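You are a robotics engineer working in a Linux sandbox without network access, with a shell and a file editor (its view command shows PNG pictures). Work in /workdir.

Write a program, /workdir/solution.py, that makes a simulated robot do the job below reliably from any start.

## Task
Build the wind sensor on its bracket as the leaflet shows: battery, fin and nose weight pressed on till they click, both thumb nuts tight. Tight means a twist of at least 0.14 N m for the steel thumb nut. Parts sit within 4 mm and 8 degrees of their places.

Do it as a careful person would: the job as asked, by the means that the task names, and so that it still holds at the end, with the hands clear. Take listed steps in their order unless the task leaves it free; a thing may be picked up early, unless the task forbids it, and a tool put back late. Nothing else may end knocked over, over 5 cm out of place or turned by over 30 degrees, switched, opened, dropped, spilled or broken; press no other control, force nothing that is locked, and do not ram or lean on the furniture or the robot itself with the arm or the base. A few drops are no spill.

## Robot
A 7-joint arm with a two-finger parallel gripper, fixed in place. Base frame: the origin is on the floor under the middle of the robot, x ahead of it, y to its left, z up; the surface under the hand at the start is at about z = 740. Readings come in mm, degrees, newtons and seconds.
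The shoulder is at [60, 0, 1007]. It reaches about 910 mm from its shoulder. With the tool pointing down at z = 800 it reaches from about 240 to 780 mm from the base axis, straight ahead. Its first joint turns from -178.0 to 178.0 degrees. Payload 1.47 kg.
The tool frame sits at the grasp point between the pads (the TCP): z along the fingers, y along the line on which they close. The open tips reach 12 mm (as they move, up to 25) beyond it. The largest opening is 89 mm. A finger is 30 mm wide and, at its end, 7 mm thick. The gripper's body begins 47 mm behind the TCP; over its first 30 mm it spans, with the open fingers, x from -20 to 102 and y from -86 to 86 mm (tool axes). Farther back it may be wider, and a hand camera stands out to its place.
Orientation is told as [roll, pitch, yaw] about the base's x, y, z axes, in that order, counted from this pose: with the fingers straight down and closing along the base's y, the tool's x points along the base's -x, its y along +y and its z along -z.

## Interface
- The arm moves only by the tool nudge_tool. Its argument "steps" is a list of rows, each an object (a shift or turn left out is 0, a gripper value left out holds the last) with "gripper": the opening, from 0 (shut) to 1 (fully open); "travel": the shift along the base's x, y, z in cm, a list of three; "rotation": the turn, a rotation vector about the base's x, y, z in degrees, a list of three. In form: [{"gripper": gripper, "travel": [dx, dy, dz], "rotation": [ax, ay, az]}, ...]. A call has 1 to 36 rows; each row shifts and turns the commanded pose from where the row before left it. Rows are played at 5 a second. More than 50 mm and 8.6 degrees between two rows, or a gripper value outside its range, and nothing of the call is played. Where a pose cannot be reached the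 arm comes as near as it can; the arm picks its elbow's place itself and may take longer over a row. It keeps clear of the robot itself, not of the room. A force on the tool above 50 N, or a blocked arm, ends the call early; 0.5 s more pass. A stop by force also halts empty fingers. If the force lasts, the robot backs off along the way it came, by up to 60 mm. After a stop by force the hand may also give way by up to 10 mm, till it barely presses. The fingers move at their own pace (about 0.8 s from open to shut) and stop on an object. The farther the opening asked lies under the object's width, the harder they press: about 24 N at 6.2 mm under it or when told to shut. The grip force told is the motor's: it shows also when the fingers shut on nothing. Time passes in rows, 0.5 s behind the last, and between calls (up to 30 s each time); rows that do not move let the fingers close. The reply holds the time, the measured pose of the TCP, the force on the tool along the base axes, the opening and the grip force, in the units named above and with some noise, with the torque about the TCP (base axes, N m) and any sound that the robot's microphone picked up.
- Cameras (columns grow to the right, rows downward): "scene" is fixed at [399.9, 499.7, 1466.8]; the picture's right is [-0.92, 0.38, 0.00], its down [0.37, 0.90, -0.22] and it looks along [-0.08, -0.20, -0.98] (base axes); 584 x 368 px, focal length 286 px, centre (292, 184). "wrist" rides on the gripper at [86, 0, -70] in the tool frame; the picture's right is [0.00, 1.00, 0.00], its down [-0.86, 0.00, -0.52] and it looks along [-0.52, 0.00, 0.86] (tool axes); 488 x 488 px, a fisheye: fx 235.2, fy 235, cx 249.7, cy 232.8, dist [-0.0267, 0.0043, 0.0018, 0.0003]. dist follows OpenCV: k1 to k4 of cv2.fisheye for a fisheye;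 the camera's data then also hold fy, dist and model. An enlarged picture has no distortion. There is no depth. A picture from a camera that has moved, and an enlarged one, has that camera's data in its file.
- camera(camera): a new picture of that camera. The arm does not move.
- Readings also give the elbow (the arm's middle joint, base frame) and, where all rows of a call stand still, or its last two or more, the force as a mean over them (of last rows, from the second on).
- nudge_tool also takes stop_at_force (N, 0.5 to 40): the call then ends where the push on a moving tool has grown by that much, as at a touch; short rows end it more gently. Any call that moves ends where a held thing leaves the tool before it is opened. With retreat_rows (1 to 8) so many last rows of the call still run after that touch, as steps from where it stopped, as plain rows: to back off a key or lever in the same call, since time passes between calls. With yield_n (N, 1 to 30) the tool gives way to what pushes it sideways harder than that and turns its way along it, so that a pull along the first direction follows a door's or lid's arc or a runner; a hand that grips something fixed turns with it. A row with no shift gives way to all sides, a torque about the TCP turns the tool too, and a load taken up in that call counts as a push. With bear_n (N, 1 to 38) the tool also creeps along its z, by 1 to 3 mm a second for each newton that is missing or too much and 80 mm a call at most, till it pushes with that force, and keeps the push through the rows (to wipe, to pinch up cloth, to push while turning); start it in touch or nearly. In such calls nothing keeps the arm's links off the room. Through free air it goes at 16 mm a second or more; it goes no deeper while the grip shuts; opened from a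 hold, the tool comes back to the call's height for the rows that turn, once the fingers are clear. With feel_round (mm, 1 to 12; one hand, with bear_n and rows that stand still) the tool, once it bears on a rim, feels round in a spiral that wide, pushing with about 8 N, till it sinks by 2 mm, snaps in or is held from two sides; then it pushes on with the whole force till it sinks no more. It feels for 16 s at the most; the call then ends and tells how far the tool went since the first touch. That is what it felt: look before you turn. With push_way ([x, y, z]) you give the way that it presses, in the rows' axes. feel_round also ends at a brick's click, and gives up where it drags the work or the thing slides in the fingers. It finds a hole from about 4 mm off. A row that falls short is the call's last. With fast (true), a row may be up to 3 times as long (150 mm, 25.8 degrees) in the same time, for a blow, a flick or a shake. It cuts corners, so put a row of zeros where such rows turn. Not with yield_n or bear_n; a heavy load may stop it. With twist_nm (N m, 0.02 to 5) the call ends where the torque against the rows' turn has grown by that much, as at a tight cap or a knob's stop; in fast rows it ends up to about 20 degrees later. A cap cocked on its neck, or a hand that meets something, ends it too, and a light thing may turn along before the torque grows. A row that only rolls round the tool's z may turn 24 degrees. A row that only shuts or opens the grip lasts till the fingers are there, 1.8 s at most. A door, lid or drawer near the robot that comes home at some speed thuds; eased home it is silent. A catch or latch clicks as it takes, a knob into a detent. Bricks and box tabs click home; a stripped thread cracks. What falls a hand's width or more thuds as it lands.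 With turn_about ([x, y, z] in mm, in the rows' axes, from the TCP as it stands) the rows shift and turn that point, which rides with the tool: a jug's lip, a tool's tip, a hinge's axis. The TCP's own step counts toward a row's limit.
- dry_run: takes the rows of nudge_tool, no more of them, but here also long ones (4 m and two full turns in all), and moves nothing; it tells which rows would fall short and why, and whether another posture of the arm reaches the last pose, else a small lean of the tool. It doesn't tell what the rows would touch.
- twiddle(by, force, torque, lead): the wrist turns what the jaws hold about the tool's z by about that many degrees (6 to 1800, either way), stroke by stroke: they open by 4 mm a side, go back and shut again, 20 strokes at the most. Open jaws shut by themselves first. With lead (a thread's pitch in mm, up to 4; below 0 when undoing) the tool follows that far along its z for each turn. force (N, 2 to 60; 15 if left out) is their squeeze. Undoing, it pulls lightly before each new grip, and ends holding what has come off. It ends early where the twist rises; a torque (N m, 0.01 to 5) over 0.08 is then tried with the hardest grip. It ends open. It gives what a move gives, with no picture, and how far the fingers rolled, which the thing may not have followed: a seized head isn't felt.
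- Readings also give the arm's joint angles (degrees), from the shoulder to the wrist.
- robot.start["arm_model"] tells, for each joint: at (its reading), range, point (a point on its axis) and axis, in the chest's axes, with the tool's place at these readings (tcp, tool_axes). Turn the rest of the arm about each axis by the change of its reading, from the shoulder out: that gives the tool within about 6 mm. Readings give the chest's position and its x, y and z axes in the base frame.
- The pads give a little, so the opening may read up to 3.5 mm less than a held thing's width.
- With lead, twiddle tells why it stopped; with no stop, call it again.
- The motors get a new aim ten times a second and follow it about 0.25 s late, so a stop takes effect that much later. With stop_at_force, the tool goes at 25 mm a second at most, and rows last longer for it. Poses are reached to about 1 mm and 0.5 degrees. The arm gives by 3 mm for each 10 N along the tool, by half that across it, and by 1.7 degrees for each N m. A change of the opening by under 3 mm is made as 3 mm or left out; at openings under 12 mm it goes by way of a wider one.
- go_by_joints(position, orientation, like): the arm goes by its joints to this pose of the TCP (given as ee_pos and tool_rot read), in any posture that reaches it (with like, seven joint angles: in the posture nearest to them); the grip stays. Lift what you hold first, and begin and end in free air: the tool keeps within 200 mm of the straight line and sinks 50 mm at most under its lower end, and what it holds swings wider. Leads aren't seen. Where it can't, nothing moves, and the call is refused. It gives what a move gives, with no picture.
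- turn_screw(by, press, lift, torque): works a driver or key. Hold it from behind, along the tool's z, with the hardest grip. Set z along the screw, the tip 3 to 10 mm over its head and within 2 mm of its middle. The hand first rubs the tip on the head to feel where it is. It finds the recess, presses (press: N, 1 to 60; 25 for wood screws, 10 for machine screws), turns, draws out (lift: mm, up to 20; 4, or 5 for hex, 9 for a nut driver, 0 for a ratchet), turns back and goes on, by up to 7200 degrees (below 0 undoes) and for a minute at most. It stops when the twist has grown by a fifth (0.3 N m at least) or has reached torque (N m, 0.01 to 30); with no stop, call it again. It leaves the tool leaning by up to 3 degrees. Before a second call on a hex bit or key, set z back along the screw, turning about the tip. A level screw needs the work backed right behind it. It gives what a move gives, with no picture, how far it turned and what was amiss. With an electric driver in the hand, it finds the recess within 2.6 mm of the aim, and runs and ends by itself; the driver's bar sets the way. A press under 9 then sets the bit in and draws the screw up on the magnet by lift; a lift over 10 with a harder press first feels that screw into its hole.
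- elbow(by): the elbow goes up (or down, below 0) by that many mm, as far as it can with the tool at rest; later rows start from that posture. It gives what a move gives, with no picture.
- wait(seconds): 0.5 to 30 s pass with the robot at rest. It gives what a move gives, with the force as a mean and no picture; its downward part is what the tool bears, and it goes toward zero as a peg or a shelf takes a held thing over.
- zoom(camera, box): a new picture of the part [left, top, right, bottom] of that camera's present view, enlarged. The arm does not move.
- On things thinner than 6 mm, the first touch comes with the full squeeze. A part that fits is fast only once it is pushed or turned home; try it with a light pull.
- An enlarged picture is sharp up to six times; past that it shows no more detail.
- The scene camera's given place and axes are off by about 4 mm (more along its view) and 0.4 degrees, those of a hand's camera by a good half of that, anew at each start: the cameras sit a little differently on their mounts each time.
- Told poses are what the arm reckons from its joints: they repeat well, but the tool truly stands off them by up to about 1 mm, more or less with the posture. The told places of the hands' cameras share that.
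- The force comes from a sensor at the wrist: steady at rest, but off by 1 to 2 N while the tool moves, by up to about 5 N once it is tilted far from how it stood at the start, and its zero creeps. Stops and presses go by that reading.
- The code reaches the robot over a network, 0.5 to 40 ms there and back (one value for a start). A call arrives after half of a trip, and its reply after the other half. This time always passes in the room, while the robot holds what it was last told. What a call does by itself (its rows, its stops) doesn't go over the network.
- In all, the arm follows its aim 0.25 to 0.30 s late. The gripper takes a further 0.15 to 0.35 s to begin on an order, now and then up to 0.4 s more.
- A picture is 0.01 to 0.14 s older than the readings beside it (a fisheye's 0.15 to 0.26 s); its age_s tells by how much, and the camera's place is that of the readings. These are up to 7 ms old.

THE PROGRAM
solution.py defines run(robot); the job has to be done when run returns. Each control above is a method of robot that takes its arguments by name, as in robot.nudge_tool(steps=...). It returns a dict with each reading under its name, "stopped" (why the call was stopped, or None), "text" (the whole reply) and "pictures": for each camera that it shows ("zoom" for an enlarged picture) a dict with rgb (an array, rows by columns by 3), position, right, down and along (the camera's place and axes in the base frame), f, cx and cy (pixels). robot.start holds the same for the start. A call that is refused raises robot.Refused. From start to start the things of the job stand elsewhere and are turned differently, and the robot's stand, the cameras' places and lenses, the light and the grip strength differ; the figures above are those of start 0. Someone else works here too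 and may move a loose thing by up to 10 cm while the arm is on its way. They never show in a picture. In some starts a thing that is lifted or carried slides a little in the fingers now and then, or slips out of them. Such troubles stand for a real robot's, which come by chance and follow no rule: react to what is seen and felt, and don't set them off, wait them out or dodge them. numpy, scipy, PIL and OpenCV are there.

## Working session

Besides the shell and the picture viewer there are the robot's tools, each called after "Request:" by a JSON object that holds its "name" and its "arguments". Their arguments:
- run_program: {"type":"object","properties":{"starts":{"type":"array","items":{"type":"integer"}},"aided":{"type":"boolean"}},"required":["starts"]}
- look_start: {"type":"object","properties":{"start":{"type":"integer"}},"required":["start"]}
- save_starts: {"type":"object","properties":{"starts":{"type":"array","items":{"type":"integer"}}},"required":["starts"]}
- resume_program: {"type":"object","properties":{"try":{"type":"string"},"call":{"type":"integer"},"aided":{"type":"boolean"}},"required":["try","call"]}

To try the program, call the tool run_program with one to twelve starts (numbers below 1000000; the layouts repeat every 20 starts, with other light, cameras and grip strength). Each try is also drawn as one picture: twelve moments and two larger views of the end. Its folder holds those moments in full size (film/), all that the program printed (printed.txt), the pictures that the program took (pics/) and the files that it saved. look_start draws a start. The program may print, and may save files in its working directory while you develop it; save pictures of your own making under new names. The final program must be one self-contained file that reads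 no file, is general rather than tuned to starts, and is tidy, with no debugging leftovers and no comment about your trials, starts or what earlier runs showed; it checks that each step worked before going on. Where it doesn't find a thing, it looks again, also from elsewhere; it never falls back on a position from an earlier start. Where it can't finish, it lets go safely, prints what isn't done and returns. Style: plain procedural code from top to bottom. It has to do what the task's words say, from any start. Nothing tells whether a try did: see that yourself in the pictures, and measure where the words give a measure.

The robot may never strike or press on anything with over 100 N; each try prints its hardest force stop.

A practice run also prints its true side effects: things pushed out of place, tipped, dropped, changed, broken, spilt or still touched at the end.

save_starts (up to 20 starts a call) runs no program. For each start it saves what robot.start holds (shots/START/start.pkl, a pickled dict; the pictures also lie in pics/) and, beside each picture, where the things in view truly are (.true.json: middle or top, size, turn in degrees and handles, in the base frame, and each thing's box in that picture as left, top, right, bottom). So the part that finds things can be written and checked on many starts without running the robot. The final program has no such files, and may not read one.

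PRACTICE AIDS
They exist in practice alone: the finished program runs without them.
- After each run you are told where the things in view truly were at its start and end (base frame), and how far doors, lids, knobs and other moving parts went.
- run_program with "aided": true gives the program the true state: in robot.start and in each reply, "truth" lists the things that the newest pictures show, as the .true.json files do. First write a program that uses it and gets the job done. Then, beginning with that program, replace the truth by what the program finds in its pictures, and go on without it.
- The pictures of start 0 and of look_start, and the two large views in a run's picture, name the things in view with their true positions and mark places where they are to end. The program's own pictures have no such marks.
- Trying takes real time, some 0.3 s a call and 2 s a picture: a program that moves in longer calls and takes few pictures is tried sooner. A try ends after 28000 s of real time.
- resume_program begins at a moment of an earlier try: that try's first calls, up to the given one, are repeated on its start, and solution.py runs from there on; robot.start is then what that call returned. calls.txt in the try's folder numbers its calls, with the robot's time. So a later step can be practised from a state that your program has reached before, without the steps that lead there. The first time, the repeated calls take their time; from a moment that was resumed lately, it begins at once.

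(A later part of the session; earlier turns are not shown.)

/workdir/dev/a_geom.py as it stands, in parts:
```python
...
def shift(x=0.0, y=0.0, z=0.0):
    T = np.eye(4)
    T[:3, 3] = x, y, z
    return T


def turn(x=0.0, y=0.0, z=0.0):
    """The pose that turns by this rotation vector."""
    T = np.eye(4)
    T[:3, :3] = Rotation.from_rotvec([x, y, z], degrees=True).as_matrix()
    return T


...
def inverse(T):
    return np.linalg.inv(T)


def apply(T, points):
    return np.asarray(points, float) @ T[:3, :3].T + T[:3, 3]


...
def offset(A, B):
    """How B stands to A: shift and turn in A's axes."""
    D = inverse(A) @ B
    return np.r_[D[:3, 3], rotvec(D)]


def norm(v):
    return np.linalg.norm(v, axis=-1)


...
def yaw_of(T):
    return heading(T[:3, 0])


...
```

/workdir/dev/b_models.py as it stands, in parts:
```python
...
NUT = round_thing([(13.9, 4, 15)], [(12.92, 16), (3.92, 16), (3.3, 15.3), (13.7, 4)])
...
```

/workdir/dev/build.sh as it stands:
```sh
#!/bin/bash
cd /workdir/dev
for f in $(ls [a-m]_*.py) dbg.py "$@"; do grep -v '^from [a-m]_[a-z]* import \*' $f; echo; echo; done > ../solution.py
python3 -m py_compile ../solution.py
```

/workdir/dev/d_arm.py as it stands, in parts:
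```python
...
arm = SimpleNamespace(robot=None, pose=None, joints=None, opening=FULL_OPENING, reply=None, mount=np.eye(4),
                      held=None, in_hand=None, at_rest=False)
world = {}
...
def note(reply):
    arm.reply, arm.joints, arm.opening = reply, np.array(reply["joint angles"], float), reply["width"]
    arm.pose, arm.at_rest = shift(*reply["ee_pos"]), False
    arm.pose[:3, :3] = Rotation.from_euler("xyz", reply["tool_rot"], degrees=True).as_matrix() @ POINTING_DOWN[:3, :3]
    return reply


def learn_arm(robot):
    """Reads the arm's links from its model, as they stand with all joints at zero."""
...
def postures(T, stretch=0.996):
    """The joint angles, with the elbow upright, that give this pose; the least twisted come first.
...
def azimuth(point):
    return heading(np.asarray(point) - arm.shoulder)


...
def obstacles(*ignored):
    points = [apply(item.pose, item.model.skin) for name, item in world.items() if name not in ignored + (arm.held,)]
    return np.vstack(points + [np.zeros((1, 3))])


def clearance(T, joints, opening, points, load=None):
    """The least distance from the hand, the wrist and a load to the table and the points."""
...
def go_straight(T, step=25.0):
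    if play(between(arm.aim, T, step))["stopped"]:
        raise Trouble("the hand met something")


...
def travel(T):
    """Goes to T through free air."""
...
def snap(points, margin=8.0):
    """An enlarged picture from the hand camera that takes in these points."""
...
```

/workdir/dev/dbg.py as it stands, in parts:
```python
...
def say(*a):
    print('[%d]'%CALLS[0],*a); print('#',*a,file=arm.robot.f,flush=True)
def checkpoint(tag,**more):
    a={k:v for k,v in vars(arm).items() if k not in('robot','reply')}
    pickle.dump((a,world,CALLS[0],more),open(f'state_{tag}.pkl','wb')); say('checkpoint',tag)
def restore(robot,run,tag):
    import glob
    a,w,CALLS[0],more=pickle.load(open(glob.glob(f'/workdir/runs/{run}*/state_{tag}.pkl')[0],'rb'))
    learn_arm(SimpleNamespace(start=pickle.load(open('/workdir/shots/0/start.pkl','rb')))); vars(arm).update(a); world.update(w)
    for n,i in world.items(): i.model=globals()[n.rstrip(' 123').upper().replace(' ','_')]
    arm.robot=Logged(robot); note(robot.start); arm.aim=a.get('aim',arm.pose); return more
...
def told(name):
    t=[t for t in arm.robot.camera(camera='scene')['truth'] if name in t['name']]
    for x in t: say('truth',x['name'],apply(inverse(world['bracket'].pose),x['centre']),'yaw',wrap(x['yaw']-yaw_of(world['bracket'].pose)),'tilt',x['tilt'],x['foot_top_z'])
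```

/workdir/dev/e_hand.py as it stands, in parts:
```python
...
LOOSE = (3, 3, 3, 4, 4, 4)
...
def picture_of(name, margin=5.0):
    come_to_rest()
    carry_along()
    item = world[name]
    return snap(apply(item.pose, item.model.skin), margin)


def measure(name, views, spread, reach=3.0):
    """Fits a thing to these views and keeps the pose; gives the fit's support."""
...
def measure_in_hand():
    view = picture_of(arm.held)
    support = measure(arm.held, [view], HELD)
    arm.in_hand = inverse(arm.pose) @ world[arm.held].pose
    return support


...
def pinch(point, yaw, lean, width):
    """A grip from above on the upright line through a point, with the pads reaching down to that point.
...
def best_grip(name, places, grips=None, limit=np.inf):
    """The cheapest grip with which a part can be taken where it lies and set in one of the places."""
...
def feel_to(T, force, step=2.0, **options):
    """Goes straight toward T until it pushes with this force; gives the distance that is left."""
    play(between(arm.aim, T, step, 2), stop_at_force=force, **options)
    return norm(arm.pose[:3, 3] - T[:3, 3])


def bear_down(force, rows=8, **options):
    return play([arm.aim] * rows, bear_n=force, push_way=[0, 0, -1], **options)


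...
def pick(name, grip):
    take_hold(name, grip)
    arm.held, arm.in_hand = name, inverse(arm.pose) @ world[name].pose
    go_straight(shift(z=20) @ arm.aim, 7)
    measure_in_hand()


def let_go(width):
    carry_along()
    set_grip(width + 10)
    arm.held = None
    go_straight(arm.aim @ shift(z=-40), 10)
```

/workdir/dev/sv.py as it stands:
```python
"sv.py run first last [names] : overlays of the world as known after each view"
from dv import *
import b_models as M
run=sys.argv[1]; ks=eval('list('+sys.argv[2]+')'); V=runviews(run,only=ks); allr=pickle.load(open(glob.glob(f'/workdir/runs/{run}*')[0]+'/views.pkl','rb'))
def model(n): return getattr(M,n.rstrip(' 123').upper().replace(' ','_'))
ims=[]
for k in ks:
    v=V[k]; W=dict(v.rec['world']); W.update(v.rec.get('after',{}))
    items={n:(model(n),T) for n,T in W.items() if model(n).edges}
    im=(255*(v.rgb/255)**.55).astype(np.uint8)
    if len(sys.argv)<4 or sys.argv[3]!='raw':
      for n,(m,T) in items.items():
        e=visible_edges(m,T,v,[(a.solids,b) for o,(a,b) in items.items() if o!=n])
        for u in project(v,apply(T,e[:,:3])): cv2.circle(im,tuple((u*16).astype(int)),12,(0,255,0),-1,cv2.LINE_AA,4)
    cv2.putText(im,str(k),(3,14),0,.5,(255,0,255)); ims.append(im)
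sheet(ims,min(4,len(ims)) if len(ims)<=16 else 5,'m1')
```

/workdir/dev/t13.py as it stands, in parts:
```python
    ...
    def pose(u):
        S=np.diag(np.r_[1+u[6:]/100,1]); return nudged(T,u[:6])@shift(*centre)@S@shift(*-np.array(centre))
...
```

Request:
{"name": "resume_program", "arguments": {"try": "012_start0", "call": 197, "aided": true}}

```text
start 0: the program ran to its end; ended at 414 s after 134 calls; force stops 0; side effects: none; picture: runs/020_start0/film.png
truly, at the start (base frame, mm): bearing middle [510.0, 454.0, 751.0], turned 117.0 degrees; bearing middle [226.0, 513.0, 751.0], turned 125.0 degrees; rotor hub middle [455.0, 277.0, 754.0], turned -60.0 degrees; wind cup middle [151.0, 577.0, 748.0], turned 162.0 degrees; wind cup middle [407.0, 495.0, 748.0], turned 66.0 degrees; wind cup middle [621.0, 453.0, 748.0], turned -95.0 degrees; vane arm middle [658.0, 277.0, 754.0], turned -69.0 degrees; tail fin middle [776.0, 158.0, 787.0], turned -53.0 degrees; nose weight middle [857.0, 192.0, 751.0], turned 146.0 degrees; sensor battery middle [540.0, 229.0, 756.0], turned 139.0 degrees; steel thumb nut middle [287.0, 284.0, 748.0], turned -112.0 degrees; steel thumb nut middle [340.0, 366.0, 748.0], turned 37.0 degrees; cup stand middle [289.0, 571.0, 752.0], turned -45.0 degrees
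truly, at the end (base frame, mm): bearing middle [616.0, 262.0, 831.0], turned 86.0 degrees; rotor hub middle [446.0, 432.0, 822.0], turned 74.0 degrees; wind cup middle [428.0, 481.0, 826.0], turned 104.0 degrees; wind cup middle [497.0, 423.0, 826.0], turned -16.0 degrees; wind cup middle [413.0, 391.0, 827.0], turned -135.0 degrees; vane arm middle [639.0, 239.0, 855.0], turned -43.0 degrees; tail fin middle [776.0, 158.0, 787.0], turned -53.0 degrees; nose weight middle [857.0, 192.0, 751.0], turned 146.0 degrees; sensor battery middle [530.0, 347.0, 798.0], turned -45.0 degrees; steel thumb nut middle [287.0, 284.0, 748.0], turned -112.0 degrees; steel thumb nut middle [340.0, 366.0, 748.0], turned 37.0 degrees; fin stand middle [772.0, 163.0, 748.0], turned -53.0 degrees; leaflet middle [709.0, 602.0, 873.0], turned -40.0 degrees
] [ 0.03 -0.19 -0.09 -0.25 -0.11  0.11] support 0.98 -0.7
[275] measure hub [14] [-0.7   0.55 -1.4  -0.21  0.42 -0.5 ] support 0.92 0.0
[278] measure cup 3 [15] [-0.01 -0.07 -0.06  0.01 -0.06  0.04] support 0.99 -0.7
[278] [ 0.25 -0.14 13.29  0.09  0.    0.1 ]
[278] checkpoint h2
[279] [ 0.   -0.11  6.59  0.09  0.    0.1 ] [-0.8, -3.2, 0.7] [0.07, 0.1, 0.46]
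[280] [-0.16 -0.13  0.61  0.12 -0.09  0.1 ] [-0.6, -2.8, 0.5] [0.05, 0.07, 0.4]
[282] measure cup 3 [16] [-0.04 -0.43 -0.1   0.05 -0.11  0.32] support 0.98 -0.6
[282] [-0.35 -0.71  0.9   0.15 -0.1   0.42]
[286] measure cup 3 [17] [ 0.4   0.32 -1.09 -1.48  2.97  0.08] support 1.00 0.0
[286] [ 0.05 -0.38 -0.19 -1.34  2.86  0.5 ]
[287] truth wind cup [-165.25   25.06   85.7 ] yaw 145.5 tilt 4 [803.0, 849.0]
[287] truth wind cup [-75.42  27.81  86.7 ] yaw 26.5 tilt 4 [804.0, 849.0]
[287] truth wind cup [-117.84  -51.72   86.7 ] yaw -93.5 tilt 3 [805.0, 849.0]
[287] truth cup stand [-328.9    -9.58   11.7 ] yaw -0.5 tilt 0 [740.0, 763.0]
[287] checkpoint c2
[293] measure cup 3 [18] [-0.37 -0.31  0.73 -0.16  1.07 -0.43] support 1.00 0.0
[297] pressed [ 0.57 -0.08  0.94 -0.1   0.1  -0.  ]
[298] [-2.3, -1.3, 5.5] [-0.07, 0.06, 0.0]
[302] measure hub [19] [ 1.62 -0.78  1.24 -0.01 -0.37 -1.07] support 0.95 0.0
[303] truth wind cup [-166.68   23.66   85.7 ] yaw 148.5 tilt 4 [804.0, 849.0]
[303] truth wind cup [-76.81  30.65  85.7 ] yaw 28.5 tilt 4 [803.0, 849.0]
[303] truth wind cup [-114.29  -51.05   86.7 ] yaw -90.5 tilt 3 [805.0, 849.0]
[303] truth cup stand [-328.9    -9.58   11.7 ] yaw -0.5 tilt 0 [740.0, 763.0]
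[304] truth rotor hub [-119.49    1.33   81.7 ] yaw 118.5 tilt 0 [808.0, 836.0]
[304] checkpoint cups
[304] 2.1407245261580514 1.6
[309] measure vane [20] [1.34 0.39 0.13 0.   0.   0.57] support 0.79 0.0
[315] measure vane [21] [-0.52 -0.21  0.63 -1.41  0.79 -0.59] support 0.81 0.0
[320] measure vane [22] [ 0.09 -0.13 -0.19  0.45 -0.09 -0.01] support 0.80 0.0
[321] measure bracket [23] [ 0.15 -1.33 -0.24  0.    0.    0.  ] support 0.97 0.0
[322] [-0.2   0.31 41.9  -0.09  0.18 -0.11]
[323] [-0.06  0.17 30.3  -0.09  0.18 -0.11] [-0.1, -0.2, 0.1]
[324] [-0.2   0.46  0.8  -0.09  0.18 -0.11] [-1.2, -1.2, 4.6]
[326] measure vane [24] [-0.05  0.05 -0.06  0.21  0.05  0.07] support 0.80 0.0
[330] measure vane [25] [-1.24 -0.64  0.58 -0.77  3.11  1.16] support 0.86 0.0
[330] [118.51  -0.13 103.32  -0.64   3.34   1.12]
[331] truth vane arm [153.29   0.27 114.94] yaw 1.5 tilt 3 [837.0, 873.0]
[331] checkpoint v
```

```bash
cd /workdir; tail -3 runs/020_start0/calls.txt | cut -c1-200
cd dev; cat > e7.py <<'E'
def spun(T,step=15): return [T@turn(z=a) for a in range(0,360,step)]
def run(robot):
    restore(robot,'020','v'); br=world['bracket']
    for k,(x,z) in enumerate(((-120,96),(120,130))):
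        name='nut %d'%(k+1); item=world[name]
        seat=lambda:br.pose@shift(x,0,z)
        p=best_grip(name,spun(seat()),[g for g in NUT.grips if g.cost==0]); say(p.cost)
        spin=inverse(seat())@p.place
        pick(name,p.grip); say('in hand',offset(inverse(p.grip.tool),arm.in_hand))
        rel=lambda:offset(seat()@spin,arm.pose@arm.in_hand)
        travel(shift(z=10+22)@seat()@spin@inverse(arm.in_hand)); measure_in_hand()
        measure('bracket',[snap(apply(br.pose,[[x-20,0,z-40],[x+20,0,z-40],[x,20,z-40],[x,-20,z-40],[x,0,z+11]]),4)],(2,2,.5,0,0,0),2)
        goal=seat()@spin@inverse(arm.in_hand); go_straight(shift(z=14)@goal); say(rel()); checkpoint('nh%d'%k)
        feel_to(shift(z=2)@goal,3,0.7); say(rel(),arm.reply['wrist_force'],arm.reply['stopped'])
        measure_in_hand(); say(rel())
        checkpoint('nt%d'%k)
        r=note(arm.robot.twiddle(by=1800,force=15,torque=0.2,lead=1.0)); arm.aim=arm.pose; say(r['text']); say(rel())
        arm.held=None; go_straight(arm.aim@shift(z=-30),10); item.pose=seat()@shift(z=3)
        measure(name,[picture_of(name)],(1,1,5,1,1,0),4); say(offset(seat(),item.pose)); told('nut'); told('hub'); told('vane'); checkpoint('n%d'%k)
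        break
E
./build.sh e7.py
```

```text
329 413.4 s wait
330 413.5 s zoom
331 413.5 s camera
```

Request:
{"name": "resume_program", "arguments": {"try": "020_start0", "call": 331, "aided": true}}

```text
start 0: the program ran to its end; ended at 506 s after 27 calls; force stops 0; side effects: none; picture: runs/021_start0/film.png
truly, at the start (base frame, mm): bearing middle [510.0, 454.0, 751.0], turned 117.0 degrees; bearing middle [226.0, 513.0, 751.0], turned 125.0 degrees; rotor hub middle [455.0, 277.0, 754.0], turned -60.0 degrees; wind cup middle [151.0, 577.0, 748.0], turned 162.0 degrees; wind cup middle [407.0, 495.0, 748.0], turned 66.0 degrees; wind cup middle [621.0, 453.0, 748.0], turned -95.0 degrees; vane arm middle [658.0, 277.0, 754.0], turned -69.0 degrees; tail fin middle [776.0, 158.0, 787.0], turned -53.0 degrees; nose weight middle [857.0, 192.0, 751.0], turned 146.0 degrees; sensor battery middle [540.0, 229.0, 756.0], turned 139.0 degrees; steel thumb nut middle [287.0, 284.0, 748.0], turned -112.0 degrees; steel thumb nut middle [340.0, 366.0, 748.0], turned 37.0 degrees; cup stand middle [289.0, 571.0, 752.0], turned -45.0 degrees
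truly, at the end (base frame, mm): bearing middle [616.0, 262.0, 831.0], turned 86.0 degrees; rotor hub middle [446.0, 432.0, 822.0], turned 74.0 degrees; wind cup middle [428.0, 481.0, 826.0], turned 104.0 degrees; wind cup middle [497.0, 423.0, 826.0], turned -16.0 degrees; wind cup middle [413.0, 391.0, 827.0], turned -135.0 degrees; vane arm middle [639.0, 239.0, 855.0], turned -43.0 degrees; tail fin middle [776.0, 158.0, 787.0], turned -53.0 degrees; nose weight middle [857.0, 192.0, 751.0], turned 146.0 degrees; sensor battery middle [530.0, 347.0, 798.0], turned -45.0 degrees; steel thumb nut middle [445.0, 431.0, 848.0], turned -125.0 degrees; steel thumb nut middle [340.0, 366.0, 748.0], turned 37.0 degrees; cup stand middle [289.0, 571.0, 752.0], turned -45.0 degrees; leaflet middle [709.0, 602.0, 873.0], turned -40.0 degrees; fin stand middle [772.0, 163.0, 748.0], turned -53.0 degrees
[331] 2.3830720534056793
[336] measure nut 1 [0] [-0.24  0.09  0.38  0.    0.   -0.  ] support 0.99 0.0
[342] measure nut 1 [1] [-0.15  0.28  0.22  0.4  -0.41 -0.  ] support 0.97 0.0
[342] in hand [ 0.1   0.02  0.18  0.33 -0.29 -0.2 ]
[346] measure nut 1 [2] [ 0.06 -0.   -0.13  0.09  0.11  0.  ] support 1.00 0.0
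[347] measure bracket [3] [ 0.04  1.85 -0.05  0.    0.    0.  ] support 0.99 0.0
[348] [-0.53  0.55 14.66  0.21  0.18 -0.2 ]
[348] checkpoint nh0
[349] [-0.11  0.38  7.56  0.08  0.11 -0.2 ] [-0.2, 0.3, -0.1] stopped in row 10: the force on the tool changed by as much as was asked; the commanded pose now lies on the row's line, as far along as the tool got
[351] measure nut 1 [4] [-0.19  0.04 -0.17 -0.12 -0.09 -0.  ] support 1.00 0.0
[351] [-0.3   0.42  7.39 -0.03  0.02 -0.2 ]
[351] checkpoint nt0
[352] time_s: 503.1
ee_pos: [444.9, 431.9, 869.3]
tool_rot: [0.3, -0.4, 40.2]
wrist_force: [0.1, 0.2, 0.2]
mean force: [0.01, 0.2, 0.17]
moment: [-0.05, 0.01, 0.02]
width: 41.6
grasp_force: 0.1
joint angles: [76.7, 30.2, -34.0, 98.3, 19.9, 57.1, 175.3]
elbow: [131.0, 173.0, 1238.0]
chest position: [0.0, -0.0, 1006.9]
chest axes: [[1.0, 0.0, 0.0], [0.0, 1.0, 0.0], [0.0, 0.0, 1.0]]
fingers rolled: 1130.0
strokes: 7
[352] [ -0.57  -0.18   3.49   1.09   0.16 129.5 ]
[355] measure nut 1 [5] [-0.37  0.11  1.11 -0.13 -0.12 -0.  ] support 1.00 0.0
[355] [-0.37  0.11  4.11 -0.13 -0.12 -0.  ]
[356] truth steel thumb nut [-119.69   -0.61  107.99] yaw -80.5 tilt 0 [840.0, 856.0]
[357] truth rotor hub [-119.68    0.8    81.99] yaw 118.5 tilt 0 [808.0, 836.0]
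[358] truth vane arm [153.25  -1.58 114.99] yaw 1.5 tilt 3 [837.0, 873.0]
[358] checkpoint n0
```

```bash
cd /workdir; tail -22 runs/021_start0/log.txt | cut -c1-420; cd dev; python3 sv.py 021 'range(0,6)'
```

```text
moment: [-0.05, 0.01, 0.02]
width: 41.6
grasp_force: 0.1
joint angles: [76.7, 30.2, -34.0, 98.3, 19.9, 57.1, 175.3]
elbow: [131.0, 173.0, 1238.0]
chest position: [0.0, -0.0, 1006.9]
chest axes: [[1.0, 0.0, 0.0], [0.0, 1.0, 0.0], [0.0, 0.0, 1.0]]
fingers rolled: 1130.0
strokes: 7
# [ -0.57  -0.18   3.49   1.09   0.16 129.5 ]
353 nudge_tool {'steps': (3, [-0.06, -0.26, 30.0], [-0.0, -0.0, -0.0])} t 504.4 real 100 [444.9, 431.4, 899.9] [0.3, -0.5, 40.2] [-0.1, 0.3, 0.0] [-0.06, -0.01, 0.01] 41.6 0.0 [79.2, 28.6, -37.6, 96.4, 19.7, 61.2, 175.4] {} 
354 wait {'seconds': 0.6} t 505.5 real 101 [445.0, 431.3, 899.7] [0.3, -0.4, 40.2] [0.1, 0.3, 0.1] [-0.05, 0.0, 0.01] 41.6 0.1 [79.2, 28.6, -37.6, 96.3, 19.7, 61.3, 175.4] {'mean force': [-0.01, 0.34, 0.03]} 
355 zoom {'camera': 'wrist', 'box': [218, 217, 281, 280]} t None real 102 5 {} 
# measure nut 1 [5] [-0.37  0.11  1.11 -0.13 -0.12 -0.  ] support 1.00 0.0
# [-0.37  0.11  4.11 -0.13 -0.12 -0.  ]
356 camera {'camera': 'scene'} t None real 103 None None None None None None None {'taken': ''} 
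# truth steel thumb nut [-119.69   -0.61  107.99] yaw -80.5 tilt 0 [840.0, 856.0]
357 camera {'camera': 'scene'} t None real 103 None None None None None None None {'taken': ''} 
# truth rotor hub [-119.68    0.8    81.99] yaw 118.5 tilt 0 [808.0, 836.0]
358 camera {'camera': 'scene'} t None real 104 None None None None None None None {'taken': ''} 
# truth vane arm [153.25  -1.58 114.99] yaw 1.5 tilt 3 [837.0, 873.0]
# checkpoint n0
```

View /workdir/pics/m1.png

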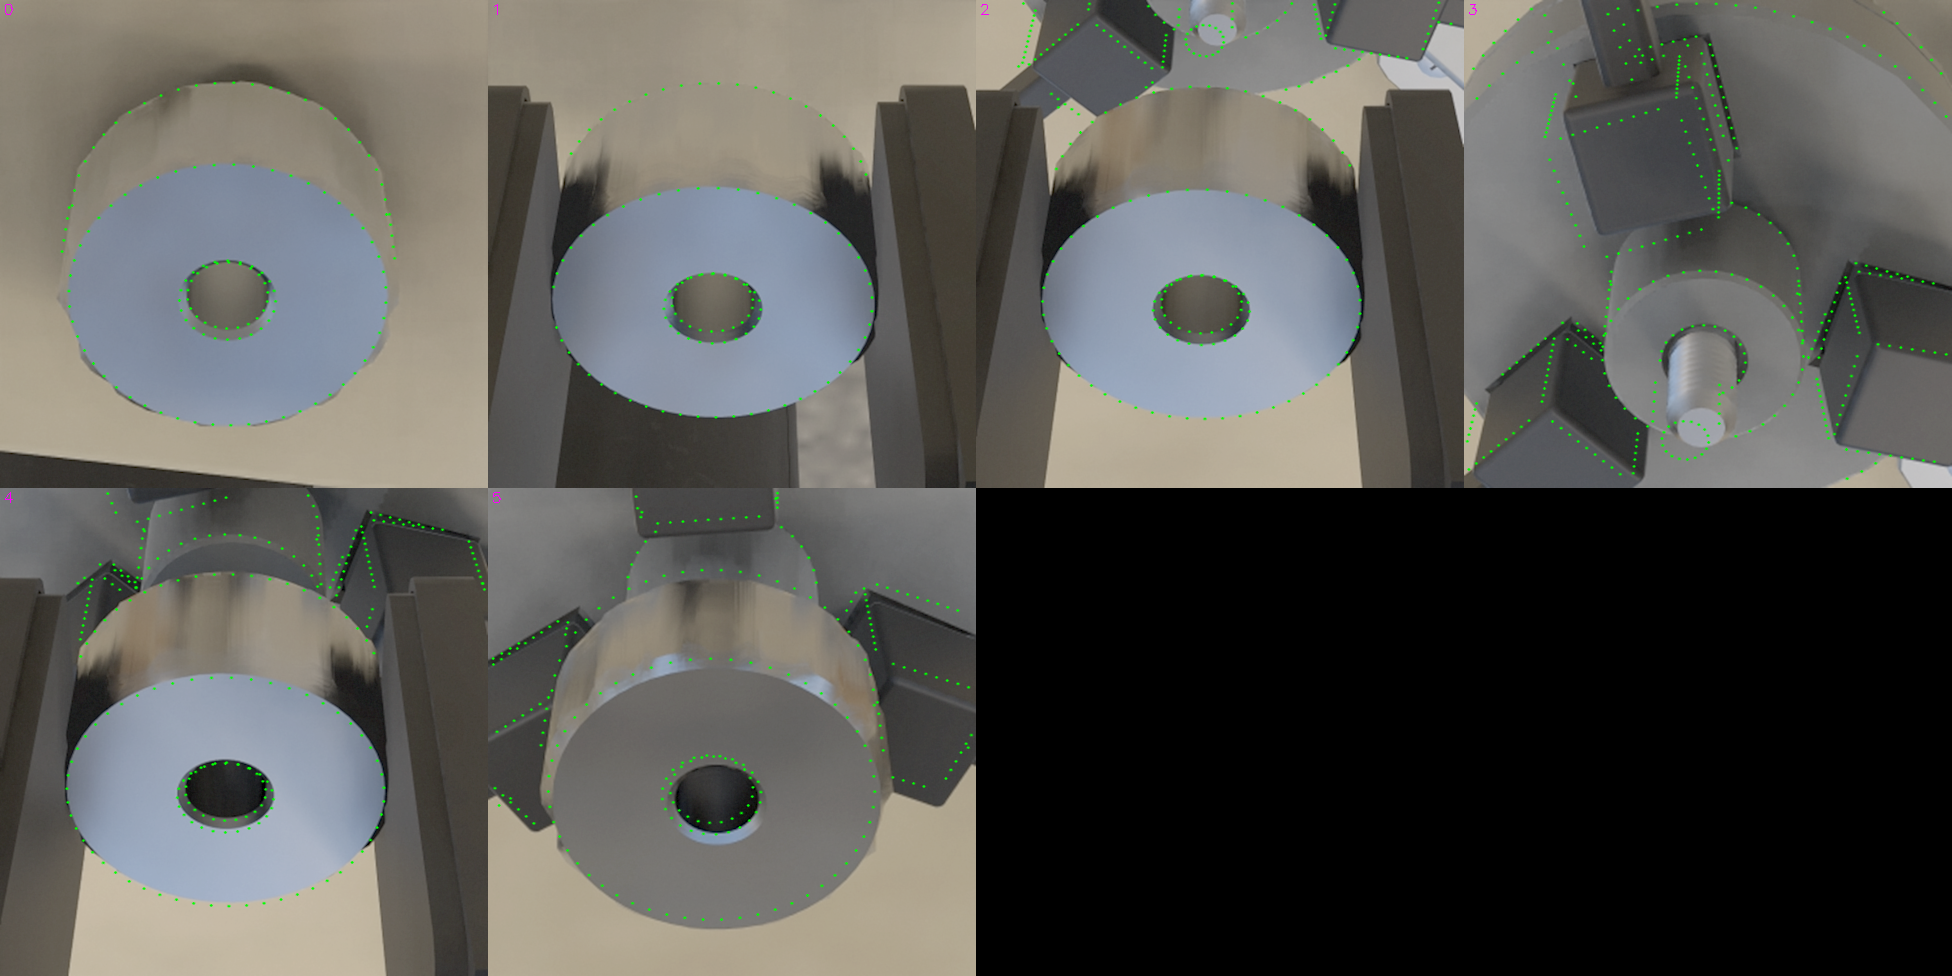

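```bash
cd /workdir; grep -n -A3 twiddle runs/021_start0/log.txt | cut -c1-900; grep -n "^34[6-9]\|^35[01]" runs/021_start0/log.txt | cut -c1-420
```

```text
33:352 twiddle {'by': 1800, 'force': 15, 'torque': 0.2, 'lead': 1.0} t 503.1 real 99 [444.9, 431.9, 869.3] [0.3, -0.4, 40.2] [0.1, 0.2, 0.2] [-0.05, 0.01, 0.02] 41.6 0.1 [76.7, 30.2, -34.0, 98.3, 19.9, 57.1, 175.3] {'mean force': [0.01, 0.2, 0.17], 'fingers rolled': 1130.0, 'strokes': 7} 
34-# time_s: 503.1
35-ee_pos: [444.9, 431.9, 869.3]
36-tool_rot: [0.3, -0.4, 40.2]
19:346 zoom {'camera': 'wrist', 'box': [211, 244, 287, 320]} t None real 24 2 {} 
21:347 zoom {'camera': 'wrist', 'box': [217, 192, 282, 257]} t None real 25 3 {} 
23:348 nudge_tool {'steps': (1, [1.35, 1.45, -17.91], [-0.1, 0.06, -0.0])} t 434.5 real 26 [445.7, 432.3, 880.3] [-0.3, 0.3, -89.5] [0.0, 0.5, -0.5] [-0.06, -0.02, 0.02] 26.7 24.4 [47.4, 25.6, 0.8, 97.4, 0.1, 57.0, -42.4] {} 
26:349 nudge_tool {'steps': (18, [-0.1, -0.18, -12.22], [-0.0, 0.0, 0.0]), 'stop_at_force': 3} t 437.1 real 29 [445.7, 431.9, 873.2] [-0.4, 0.2, -89.5] [-0.2, 0.3, -0.1] [-0.07, -0.01, 0.02] 26.7 23.9 [47.4, 26.1, 0.8, 97.9, 0.1, 56.1, -42.4] {'stopped': 'stopped in row 10: the force on the tool changed by as much as was ask'} 
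28:350 wait {'seconds': 0.6} t 438.2 real 31 [445.7, 431.9, 873.2] [-0.4, 0.2, -89.5] [0.0, 0.5, 0.1] [-0.07, 0.0, 0.01] 26.7 23.6 [47.4, 26.1, 0.8, 97.9, 0.1, 56.1, -42.4] {'mean force': [-0.1, 0.35, 0.01]} 
29:351 zoom {'camera': 'wrist', 'box': [211, 244, 287, 320]} t None real 32 4 {} 
```

```bash
cd /workdir/dev; cat > e8.py <<'E'
def spun(T,step=15): return [T@turn(z=a) for a in range(0,360,step)]
def tw(**k):
    r=note(arm.robot.twiddle(**k)); arm.aim=arm.pose; say(r['text'].replace('\n',' | ')); return r
def run(robot):
    restore(robot,'021','n0'); br=world['bracket']
    x,z=-120,96; seat=lambda:br.pose@shift(x,0,z); item=world['nut 1']
    go_straight(arm.aim@shift(z=30),10)
    for i in range(4):
        r=tw(by=1800,force=15,torque=0.2,lead=1.0); say(offset(seat(),arm.pose))
        if r['fingers rolled']<700: break
    go_straight(arm.aim@shift(z=-30),10); item.pose=seat()
    measure('nut 1',[picture_of('nut 1')],(1,1,5,1,1,0),4); say(offset(seat(),item.pose)); told('nut'); told('hub'); told('vane'); checkpoint('n0')
E
./build.sh e8.py
```

```text
(no output)
```

Request:
{"name": "resume_program", "arguments": {"try": "021_start0", "call": 358, "aided": true}}

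```text
start 0: the program ran to its end; ended at 597 s after 9 calls; force stops 0; side effects: none; picture: runs/022_start0/film.png
truly, at the start (base frame, mm): bearing middle [510.0, 454.0, 751.0], turned 117.0 degrees; bearing middle [226.0, 513.0, 751.0], turned 125.0 degrees; rotor hub middle [455.0, 277.0, 754.0], turned -60.0 degrees; wind cup middle [151.0, 577.0, 748.0], turned 162.0 degrees; wind cup middle [407.0, 495.0, 748.0], turned 66.0 degrees; wind cup middle [621.0, 453.0, 748.0], turned -95.0 degrees; vane arm middle [658.0, 277.0, 754.0], turned -69.0 degrees; tail fin middle [776.0, 158.0, 787.0], turned -53.0 degrees; nose weight middle [857.0, 192.0, 751.0], turned 146.0 degrees; sensor battery middle [540.0, 229.0, 756.0], turned 139.0 degrees; steel thumb nut middle [287.0, 284.0, 748.0], turned -112.0 degrees; steel thumb nut middle [340.0, 366.0, 748.0], turned 37.0 degrees; cup stand middle [289.0, 571.0, 752.0], turned -45.0 degrees
truly, at the end (base frame, mm): rotor hub middle [446.0, 432.0, 822.0], turned 74.0 degrees; wind cup middle [428.0, 481.0, 826.0], turned 104.0 degrees; wind cup middle [497.0, 423.0, 826.0], turned -16.0 degrees; wind cup middle [413.0, 391.0, 827.0], turned -135.0 degrees; vane arm middle [639.0, 239.0, 855.0], turned -43.0 degrees; tail fin middle [776.0, 158.0, 787.0], turned -53.0 degrees; nose weight middle [857.0, 192.0, 751.0], turned 146.0 degrees; sensor battery middle [530.0, 347.0, 798.0], turned -45.0 degrees; steel thumb nut middle [445.0, 431.0, 845.0], turned -72.0 degrees; steel thumb nut middle [340.0, 366.0, 748.0], turned 37.0 degrees; cup stand middle [289.0, 571.0, 752.0], turned -45.0 degrees; leaflet middle [709.0, 602.0, 873.0], turned -40.0 degrees; fin stand middle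 [772.0, 163.0, 748.0], turned -53.0 degrees
[360] time_s: 569.5 | ee_pos: [444.7, 432.0, 866.2] | tool_rot: [-0.2, -0.2, 39.5] | wrist_force: [-0.1, 0.3, 0.0] | mean force: [-0.22, 0.38, 0.0] | moment: [-0.04, -0.02, 0.01] | width: 41.6 | grasp_force: 0.0 | joint angles: [78.1, 31.1, -35.6, 98.2, 20.6, 57.2, 175.7] | elbow: [128.9, 177.9, 1236.0] | chest position: [0.0, -0.0, 1006.9] | chest axes: [[1.0, 0.0, 0.0], [0.0, 1.0, 0.0], [0.0, 0.0, 1.0]] | fingers rolled: 900.0 | strokes: 6
[360] [  -0.61   -0.11   30.19 -120.25  133.56   -0.02]
[361] time_s: 594.4 | ee_pos: [444.5, 432.3, 865.3] | tool_rot: [-0.2, 0.1, 154.1] | wrist_force: [-0.1, 0.3, 0.0] | mean force: [-0.09, 0.32, -0.15] | moment: [-0.06, -0.02, 0.0] | width: 41.6 | grasp_force: 0.1 | joint angles: [56.7, 26.6, -9.7, 98.9, 5.3, 54.6, 70.9] | elbow: [165.0, 144.0, 1246.0] | chest position: [0.0, -0.0, 1006.9] | chest axes: [[1.0, 0.0, 0.0], [0.0, 1.0, 0.0], [0.0, 0.0, 1.0]] | fingers rolled: 108.0 | strokes: 3 | stopped: the twist at the wrist rose to the torque asked for
[361] [  -0.96   -0.04   29.29 -177.42  -29.05   -0.1 ]
[364] measure nut 1 [0] [-0.18  0.42  1.37 -0.07  0.07  0.  ] support 1.00 0.0
[364] [-0.18  0.42  1.37 -0.07  0.07  0.  ]
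[365] truth steel thumb nut [-119.69   -0.61  104.99] yaw -27.5 tilt 0 [837.0, 853.0]
[365] truth steel thumb nut [-149.03 -120.57    7.99] yaw 81.5 tilt 0 [740.0, 756.0]
[366] truth rotor hub [-119.68    0.8    81.99] yaw 118.5 tilt 0 [808.0, 836.0]
[367] truth vane arm [153.25  -1.58 114.99] yaw 1.5 tilt 3 [837.0, 873.0]
[367] checkpoint n0
```

```bash
cd /workdir
cd dev; cat > e9.py <<'E'
def spun(T,step=15): return [T@turn(z=a) for a in range(0,360,step)]
def tw(**k):
    r=note(arm.robot.twiddle(**k)); arm.aim=arm.pose; say(r['fingers rolled'],r['stopped'],arm.joints); return r
def run(robot):
    restore(robot,'022','n0'); br=world['bracket']
    x,z=120,131; name='nut 2'; item=world[name]; seat=lambda:br.pose@shift(x,0,z)
    p=best_grip(name,spun(seat()),[g for g in NUT.grips if g.cost==0]); say(p.cost)
    spin=inverse(seat())@p.place
    pick(name,p.grip); rel=lambda:offset(seat()@spin,arm.pose@arm.in_hand)
    travel(shift(z=10+22)@seat()@spin@inverse(arm.in_hand)); measure_in_hand()
    measure('bracket',[snap(apply(br.pose,[[x-20,0,z-40],[x+20,0,z-40],[x,20,z-40],[x,-20,z-40],[x,0,z+11]]),4)],(2,2,.5,0,0,0),2)
    goal=seat()@spin@inverse(arm.in_hand); go_straight(shift(z=14)@goal); say(rel())
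    feel_to(shift(z=2)@goal,3,0.7); say(rel(),arm.reply['wrist_force'],arm.reply['stopped'])
    for i in range(5):
        if tw(by=1800,force=15,torque=0.22,lead=1.0)['stopped']: break
    arm.held=None; go_straight(arm.aim@shift(z=-30),10); item.pose=seat()
    note(arm.robot.elbow(by=200)); say(arm.joints)
    measure(name,[picture_of(name)],(1,1,5,1,1,0),4); say(offset(seat(),item.pose)); told('nut'); told('vane')
    measure('vane',[picture_of('vane')],LOOSE); say(offset(br.pose,world['vane'].pose)); checkpoint('n1')
    vane=world['vane']; seat=lambda:vane.pose@shift(-51,0,12)
    p=best_grip('nose',spun(seat())); say(p.cost,p.grip.cost); spin=inverse(seat())@p.place
    pick('nose',p.grip)
    travel(shift(z=12+18)@seat()@spin@inverse(arm.in_hand)); measure_in_hand(); measure('vane',[snap(apply(seat(),[[15,15,-12],[-15,-15,12],[-15,15,0],[15,-15,0]]),10)],(1.5,1.5,1,1,1,2))
    checkpoint('nh')
    goal=seat()@spin@inverse(arm.in_hand); go_straight(shift(z=15)@goal); say(rel())
    feel_to(goal,4,1); say(rel(),arm.reply['wrist_force'],arm.reply['stopped'])
    for f in (8,14,20,26):
        r=bear_down(f,8); say(f,rel(),r['wrist_force'],r.get('heard'))
        if r.get('heard'): break
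    measure_in_hand(); let_go(20); measure('nose',[picture_of('nose')],LOOSE); measure('vane',[picture_of('vane')],LOOSE); say(offset(seat()@spin,world['nose'].pose)); told('nose'); told('vane'); checkpoint('nose')
E
./build.sh e9.py
```

```text
(no output)
```

Request:
{"name": "resume_program", "arguments": {"try": "022_start0", "call": 367, "aided": true}}

```text
start 0: the program crashed; ended at 781 s after 28 calls; force stops 0; side effects: none; picture: runs/023_start0/film.png
truly, at the start (base frame, mm): bearing middle [510.0, 454.0, 751.0], turned 117.0 degrees; bearing middle [226.0, 513.0, 751.0], turned 125.0 degrees; rotor hub middle [455.0, 277.0, 754.0], turned -60.0 degrees; wind cup middle [151.0, 577.0, 748.0], turned 162.0 degrees; wind cup middle [407.0, 495.0, 748.0], turned 66.0 degrees; wind cup middle [621.0, 453.0, 748.0], turned -95.0 degrees; vane arm middle [658.0, 277.0, 754.0], turned -69.0 degrees; tail fin middle [776.0, 158.0, 787.0], turned -53.0 degrees; nose weight middle [857.0, 192.0, 751.0], turned 146.0 degrees; sensor battery middle [540.0, 229.0, 756.0], turned 139.0 degrees; steel thumb nut middle [287.0, 284.0, 748.0], turned -112.0 degrees; steel thumb nut middle [340.0, 366.0, 748.0], turned 37.0 degrees; cup stand middle [289.0, 571.0, 752.0], turned -45.0 degrees
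truly, at the end (base frame, mm): bearing middle [616.0, 262.0, 831.0], turned 86.0 degrees; rotor hub middle [446.0, 432.0, 822.0], turned 74.0 degrees; wind cup middle [428.0, 481.0, 826.0], turned 104.0 degrees; wind cup middle [497.0, 423.0, 826.0], turned -16.0 degrees; wind cup middle [413.0, 391.0, 827.0], turned -135.0 degrees; vane arm middle [639.0, 239.0, 855.0], turned -44.0 degrees; tail fin middle [776.0, 158.0, 787.0], turned -53.0 degrees; nose weight middle [857.0, 192.0, 751.0], turned 146.0 degrees; sensor battery middle [530.0, 347.0, 798.0], turned -45.0 degrees; steel thumb nut middle [445.0, 431.0, 845.0], turned -72.0 degrees; steel thumb nut middle [615.0, 262.0, 879.0], turned 91.0 degrees; fin stand middle [772.0, 163.0, 748.0], turned -53.0 degrees; leaflet middle [709.0, 602.0, 873.0], turned -40.0 degrees
[367] 1.8973430599710517
[372] measure nut 2 [0] [0.1  0.85 0.5  0.   0.   0.  ] support 0.97 0.0
[378] measure nut 2 [1] [ 0.23  0.33  0.01  0.18  0.35 -0.  ] support 0.97 0.0
[382] measure nut 2 [2] [ 0.06  0.11 -0.12  0.05 -0.25  0.  ] support 1.00 0.0
[383] measure bracket [3] [ 0.12 -1.84  0.3   0.    0.    0.  ] support 0.98 0.0
[384] [-0.11  0.33 14.48  0.05  0.   -0.2 ]
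[385] [-0.09  0.3   6.08  0.19 -0.03 -0.1 ] [-0.8, 0.9, -0.9] stopped in row 12: the force on the tool changed by as much as was asked; the commanded pose now lies on the row's line, as far along as the tool got
[386] 1080.0 None [ 41.8  33.5 -22.2  83.6  13.4  66.3 167.5]
[387] 890.0 None [ 39.4  33.1 -19.   84.2  11.9  65.1 159.2]
[388] 182.0 the twist at the wrist rose to the torque asked for [19.1 32.1  7.9 84.5 -4.1 64.3 11.6]
[390] [19.1 30.9  8.  81.4 -3.8 68.6 11.4]
[392] measure nut 2 [4] [-0.04  0.26 -0.01 -0.08  0.1   0.  ] support 1.00 0.0
[392] [-0.04  0.26 -0.01 -0.08  0.1   0.  ]
[393] truth steel thumb nut [-119.82    1.23  104.69] yaw -27.5 tilt 0 [837.0, 853.0]
[393] truth steel thumb nut [119.89  -0.16 138.69] yaw 135.5 tilt 0 [871.0, 887.0]
[394] truth vane arm [153.13   0.26 114.69] yaw 0.5 tilt 2 [837.0, 873.0]
[395] measure vane [5] [ 0.1  -0.21 -1.58 -0.13 -0.47 -0.63] support 0.89 0.0
[395] [118.36  -0.36 101.49  -0.79   2.86   0.5 ]
[395] checkpoint n1
Traceback (most recent call last):
  File "solution.py", line 961, in run
    p=best_grip('nose',spun(seat())); say(p.cost,p.grip.cost); spin=inverse(seat())@p.place
                                          ^^^^^^
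AttributeError: 'NoneType' object has no attribute 'cost'
```

```bash
cd /workdir/dev; cat > off.py <<'E'
"offline world from a checkpoint or from the truth"
import sys; sys.path.insert(0,'/workdir/dev')
from e_hand import *
import e_hand,d_arm,pickle,glob
np.set_printoptions(suppress=True,precision=2,linewidth=170)
def load(run,tag):
    a,w,_,more=pickle.load(open(glob.glob(f'/workdir/runs/{run}*/state_{tag}.pkl')[0],'rb'))
    learn_arm(SimpleNamespace(start=pickle.load(open('/workdir/shots/0/start.pkl','rb')))); vars(arm).update(a); world.update(w)
    for n,i in world.items(): i.model=globals()[n.rstrip(' 123').upper().replace(' ','_')]
E
cat > t16.py <<'E'
from off import *
load('023','n1'); it=world['nose']; pts=obstacles('nose'); seat=world['vane'].pose@shift(-51,0,12)
az=azimuth(it.pose[:3,3])
for lean in range(-64,65,8):
    row=[]
    for yaw in range(0,360,15):
        g=pinch((0,0,4),yaw+az-yaw_of(it.pose),lean,20); T=it.pose@g.tool; P=postures(T)
        row.append('  . ' if not P else '%4d'%max(clearance(T,j,g.opening,pts) for j in P))
    print('%4d'%lean,''.join(row))
E
python3 t16.py; cat lay.py | head -40
```

```text
 -64   . -121-121-121  .   .   .   .   .   .   .   .   .   .   .   .   .   .   .   .   . -121-121-121
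 -56  -69 -69 -69 -69  .   .   .   .   .   .   .   .   .   .   .   .   .   .   .   .   .  -69 -69 -69
 -48  -19 -16 -17 -19  .   .   .   .   .   .   .   .   .   .   .   .   .   .   .   .   .  -15 -15 -15
 -40   .   -7  -8 -13  .   .   .   .   .   .   .   .   .   .   .   .   .   .   .   .   .    2  -5 -11
 -32   .   -5   0  .   .   .   .   .   .   .   .   .   .   .   .   .   .   .   .   .   .   .    0  -3
 -24   .   .   .   .   .   .   .   .   .   .   .   .   .   .   .   .   .   .   .   .   .   .   .   . 
 -16   .   .   .   .   .   .   .   .   .   .   .   .   .   .   .   .   .   .   .   .   .   .   .   . 
  -8   .   .   .   .   .   .   .   .   .   .   .   .   .   .   .   .   .   .   .   .   .   .   .   . 
   0   .   .   .   .   .   .   .   .   .   .   .   .   .   .   .   .   .   .   .   .   .   .   .   . 
   8   .   .   .   .   .   .   .   .   .   .   .   .   .   .   .   .   .   .   .   .   .   .   .   . 
  16   .   .   .   .   .   .   .   .   .   .   .   .   .   .   .   .   .   .   .   .   .   .   .   . 
  24   .   .   .   .   .   .   .   .   .   .   .   .   .   .   .   .   .   .   .   .   .   .   .   . 
  32   .   .   .   .   .   .   .   .   .   .    0  -3  -2 -10  -9  .   .   .   .   .   .   .   .   . 
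  40   .   .   .   .   .   .   .   .   .    2  -5 -11 -12  -7  -8 -13  .   .   .   .   .   .   .   . 
  48   .   .   .   .   .   .   .   .   .    1  -7 -15 -19 -16 -17 -19  .   .   .   .   .   .   .   . 
  56   .   .   .   .   .   .   .   .   .  -15 -15 -31 -31 -22 -23 -23  .   .   .   .   .   .   .   . 
  64   .   .   .   .   .   .   .   .   .  -38 -37 -45 -36 -25 -25 -22  .   .   .   .   .   .   .   . 
import json,pickle,numpy as np
def truth(s):
    out=[]
    for c in ('scene','wrist'):
        for t in json.load(open(f'/workdir/shots/{s}/pics/000_{c}.true.json'))['things']:
            if not any(o['name']==t['name'] and o['centre']==t['centre'] for o in out): out.append(t)
    return out
if __name__=='__main__':
  import cv2
  W=np.full((4*420,5*400,3),255,np.uint8)
  for s in range(20):
    T=truth(s); d=pickle.load(open(f'shots/{s}/start.pkl','rb'))
    odd=[(t['name'],t['centre'],t['tilt'],t['foot_top_z']) for t in T if (t['name']=='wind cup' and (t['centre'][2]!=748 or t['tilt']!=90)) or (t['name']!='wind cup' and t['tilt']!=0)]
    far=max(T,key=lambda t:np.hypot(t['centre'][0]-60,t['centre'][1])*(t['name'] not in('leaflet',)))
    near=min(T,key=lambda t:np.hypot(t['centre'][0]-60,t['centre'][1]))
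    print(s,len(T),d['ee_pos'],d['tool_rot'],d['arm_model']['point'][0],d['chest position'][2],'far',far['name'],round(np.hypot(far['centre'][0]-60,far['centre'][1])),'near',round(np.hypot(near['centre'][0]-60,near['centre'][1])),odd, [(t['centre'],t['yaw']) for t in T if t['name'] in('cup stand','leaflet')], round(d['pictures']['wrist']['f']))
    im=W[(s//5)*420:(s//5+1)*420,(s%5)*400:(s%5+1)*400]
    f=lambda x,y:(int(220-y*.25),int(340-x*.3*.25/.3))
    cv2.circle(im,f(60,0),int(720*.25),(200,200,200)); cv2.circle(im,f(60,0),10,(0,0,0)); cv2.putText(im,str(s),(10,30),0,1,(0,0,0))
    for t in T:
        a=np.radians(t['yaw']); u=np.array([np.cos(a),np.sin(a)]);v=np.array([-u[1],u[0]]); c=np.array(t['centre'][:2]); sx,sy=t['size'][:2]
        if t['name']=='wind cup': sy=40
        P=np.array([f(*(c+u*i*sx/2+v*j*sy/2)) for i,j in((1,1),(1,-1),(-1,-1),(-1,1))])
        cv2.polylines(im,[P],True,{'wind cup':(0,0,0),'tail fin':(0,0,255),'sensor battery':(255,0,0),'nose weight':(0,160,255),'cup stand':(0,80,160)}.get(t['name'],(100,130,100)))
  cv2.imwrite('pics/lay.png',W)
```

```bash
cd /workdir/dev; cat > t16.py <<'E'
from off import *
load('023','n1'); it=world['nose']; pts=obstacles('nose'); seat=world['vane'].pose@shift(-51,0,12)
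az=azimuth(it.pose[:3,3])
print('    ',''.join('%4d'%y for y in range(-60,61,5)))
for z in (4,9):
 for lean in range(-44,-23,2):
    row=[]
    for yaw in range(-60,61,5):
        g=pinch((0,0,z),yaw+az-yaw_of(it.pose),lean,20); T=it.pose@g.tool; P=postures(T,.999)
        row.append('  . ' if not P else '%4d'%max(clearance(T,j,g.opening,pts) for j in P))
    print('%4d'%lean,''.join(row))
print(norm(arm.upper),norm(arm.fore),arm.wrist[42],arm.limits)
E
python3 t16.py
```

```text
      -60 -55 -50 -45 -40 -35 -30 -25 -20 -15 -10  -5   0   5  10  15  20  25  30  35  40  45  50  55  60
 -44   .   .   .    2  -1  -4  -7  -7 -10 -14 -15 -16  .  -15 -13 -12 -11 -12 -13 -15 -16 -16  .   .   . 
 -42   .   .   .    2  -1  -4  -7  -7  -9 -14 -14 -14  .  -12 -11 -10  -9  -9 -11 -13 -14 -14  .   .   . 
 -40   .   .   .    2   0  -4  -5  -6  -7 -11 -12 -13  .  -10  -8  -7  -6  -6  -8 -10 -12 -13  .   .   . 
 -38   .   .   .   .    0  -2  -3  -4  -7  -9  -9 -10  .   -6  -4  -3  -2  -2  -4  -6  -9  .   .   .   . 
 -36   .   .   .   .    0  -1  -1  -2  -6  -7  -7  -7  .   -2  -4  -4  -3  -3   0  -2  -5  .   .   .   . 
 -34   .   .   .   .    0   0   0  -1  -5  -5  -5  -3  .    1  -4  -5  -5  -5   0   0  -1  .   .   .   . 
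 -32   .   .   .   .   .    0   0  -1  -2  -3  -3   0  .    2  -4  -5  -5  -5   0   4  .   .   .   .   . 
 -30   .   .   .   .   .   .    2   0   0  -1   0  .   .   .   -4  -4  -4  -4   0  .   .   .   .   .   . 
 -28   .   .   .   .   .   .   .    1   1   1   3  .   .   .   -3  -3  -3  -3  .   .   .   .   .   .   . 
 -26   .   .   .   .   .   .   .   .    3   3   6  .   .   .   -2  -2  -1  .   .   .   .   .   .   .   . 
 -24   .   .   .   .   .   .   .   .   .   .   .   .   .   .   .   .   .   .   .   .   .   .   .   .   . 
 -44   .   .   .    2  -1  -4  -7  -7  -9 -14 -15 -16  .  -14 -12 -11 -11 -11 -12 -14 -15 -16  .   .   . 
 -42   .   .   .    2   0  -4  -5  -6  -7 -12 -12 -13  .  -10  -9  -7  -7  -7  -8 -10 -12 -13  .   .   . 
 -40   .   .   .    2   0  -2  -3  -4  -7 -10 -10 -10  .   -7  -5  -4  -3  -3  -5  -7  -9 -10  .   .   . 
 -38   .   .   .    3   0  -1  -1  -2  -7  -8  -8  -8  .   -3  -2  -1  -1  -1  -1  -3  -6  -7  .   .   . 
 -36   .   .   .   .    0   0  -1  -1  -5  -6  -6  -4  .    0  -3  -3  -2  -2   0   0  -2  .   .   .   . 
 -34   .   .   .   .    1   0   0  -1  -2  -3  -4  -1  .    2  -2  -2  -2  -1   0   3   0  .   .   .   . 
 -32   .   .   .   .   .    2   2   0   0  -1  -1   2  .    2  -1  -1  -1   0   0   7  .   .   .   .   . 
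 -30   .   .   .   .   .   .    4   0   0   0   2  .   .   .    0   0   0   0   0  .   .   .   .   .   . 
 -28   .   .   .   .   .   .   .    3   2   2   5  .   .   .    0   0   1   1  .   .   .   .   .   .   . 
 -26   .   .   .   .   .   .   .   .    5   5   8  .   .   .    1   2   2  .   .   .   .   .   .   .   . 
 -24   .   .   .   .   .   .   .   .   .   .   .   .   .   .   .   .   .   .   .   .   .   .   .   .   . 
297.64375608577274 351.21500537420104 [ -76.05   -2.65 -246.69] [[-175. -116. -175.   -3. -175.  -95. -175.]
 [ 175.  118.  175.  181.  175.  178.  175.]]
```

```bash
cd /workdir/dev; cat > e9.py <<'E'
def spun(T,step=15): return [T@turn(z=a) for a in range(0,360,step)]
def run(robot):
    restore(robot,'023','n1'); br=world['bracket']
    vane=world['vane']; seat=lambda:vane.pose@shift(-51,0,12); it=world['nose']
    az=azimuth(it.pose[:3,3])-yaw_of(it.pose)
    p=best_grip('nose',spun(seat()),[pinch((0,0,8),az+y,l,20) for y in range(-60,61,5) for l in (-26,-28,-30,-32)]+[pinch((0,0,8),az+y+180,-l,20) for y in range(-60,61,5) for l in (-26,-28,-30,-32)]); say(p.cost,p.grip.cost); spin=inverse(seat())@p.place
    rel=lambda:offset(seat()@spin,arm.pose@arm.in_hand)
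    pick('nose',p.grip)
    travel(shift(z=12+18)@seat()@spin@inverse(arm.in_hand)); measure_in_hand(); measure('vane',[snap(apply(seat(),[[15,15,-12],[-15,-15,12],[-15,15,0],[15,-15,0]]),10)],(1.5,1.5,1,1,1,2))
    checkpoint('nh')
    goal=seat()@spin@inverse(arm.in_hand); go_straight(shift(z=15)@goal); say(rel())
    feel_to(goal,4,1); say(rel(),arm.reply['wrist_force'],arm.reply['stopped'])
    for f in (8,14,20,26):
        r=bear_down(f,8); say(f,rel(),r['wrist_force'],r.get('heard'))
        if r.get('heard'): break
    measure_in_hand(); let_go(20); measure('nose',[picture_of('nose')],LOOSE); measure('vane',[picture_of('vane')],LOOSE); say(offset(seat()@spin,world['nose'].pose)); told('nose'); told('vane'); checkpoint('nose')
    seat=lambda:vane.pose@shift(111.8,0,15.5); spin=np.eye(4)
    p=best_grip('fin',[seat()]); say(p.cost,p.grip.cost,p.grip.tool); pick('fin',p.grip)
    go_straight(shift(z=10)@arm.aim)
    travel(shift(z=12+18)@seat()@spin@inverse(arm.in_hand)); measure_in_hand(); measure('vane',[snap(apply(seat(),[[18,7,0],[-18,-7,0],[-18,7,-15],[18,-7,-15]]),10)],(1.5,1.5,1,1,1,2))
    checkpoint('fh')
    goal=seat()@spin@inverse(arm.in_hand); go_straight(shift(z=15)@goal); say(rel())
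    feel_to(goal,4,1); say(rel(),arm.reply['wrist_force'],arm.reply['stopped'])
    for f in (8,14,20,26):
        r=bear_down(f,8); say(f,rel(),r['wrist_force'],r.get('heard'))
        if r.get('heard'): break
    measure_in_hand(); let_go(4); measure('fin',[picture_of('fin')],LOOSE); measure('vane',[picture_of('vane')],LOOSE); say(offset(seat()@spin,world['fin'].pose)); told('fin'); told('vane'); checkpoint('fin')
E
./build.sh e9.py
```

```text
(no output)
```

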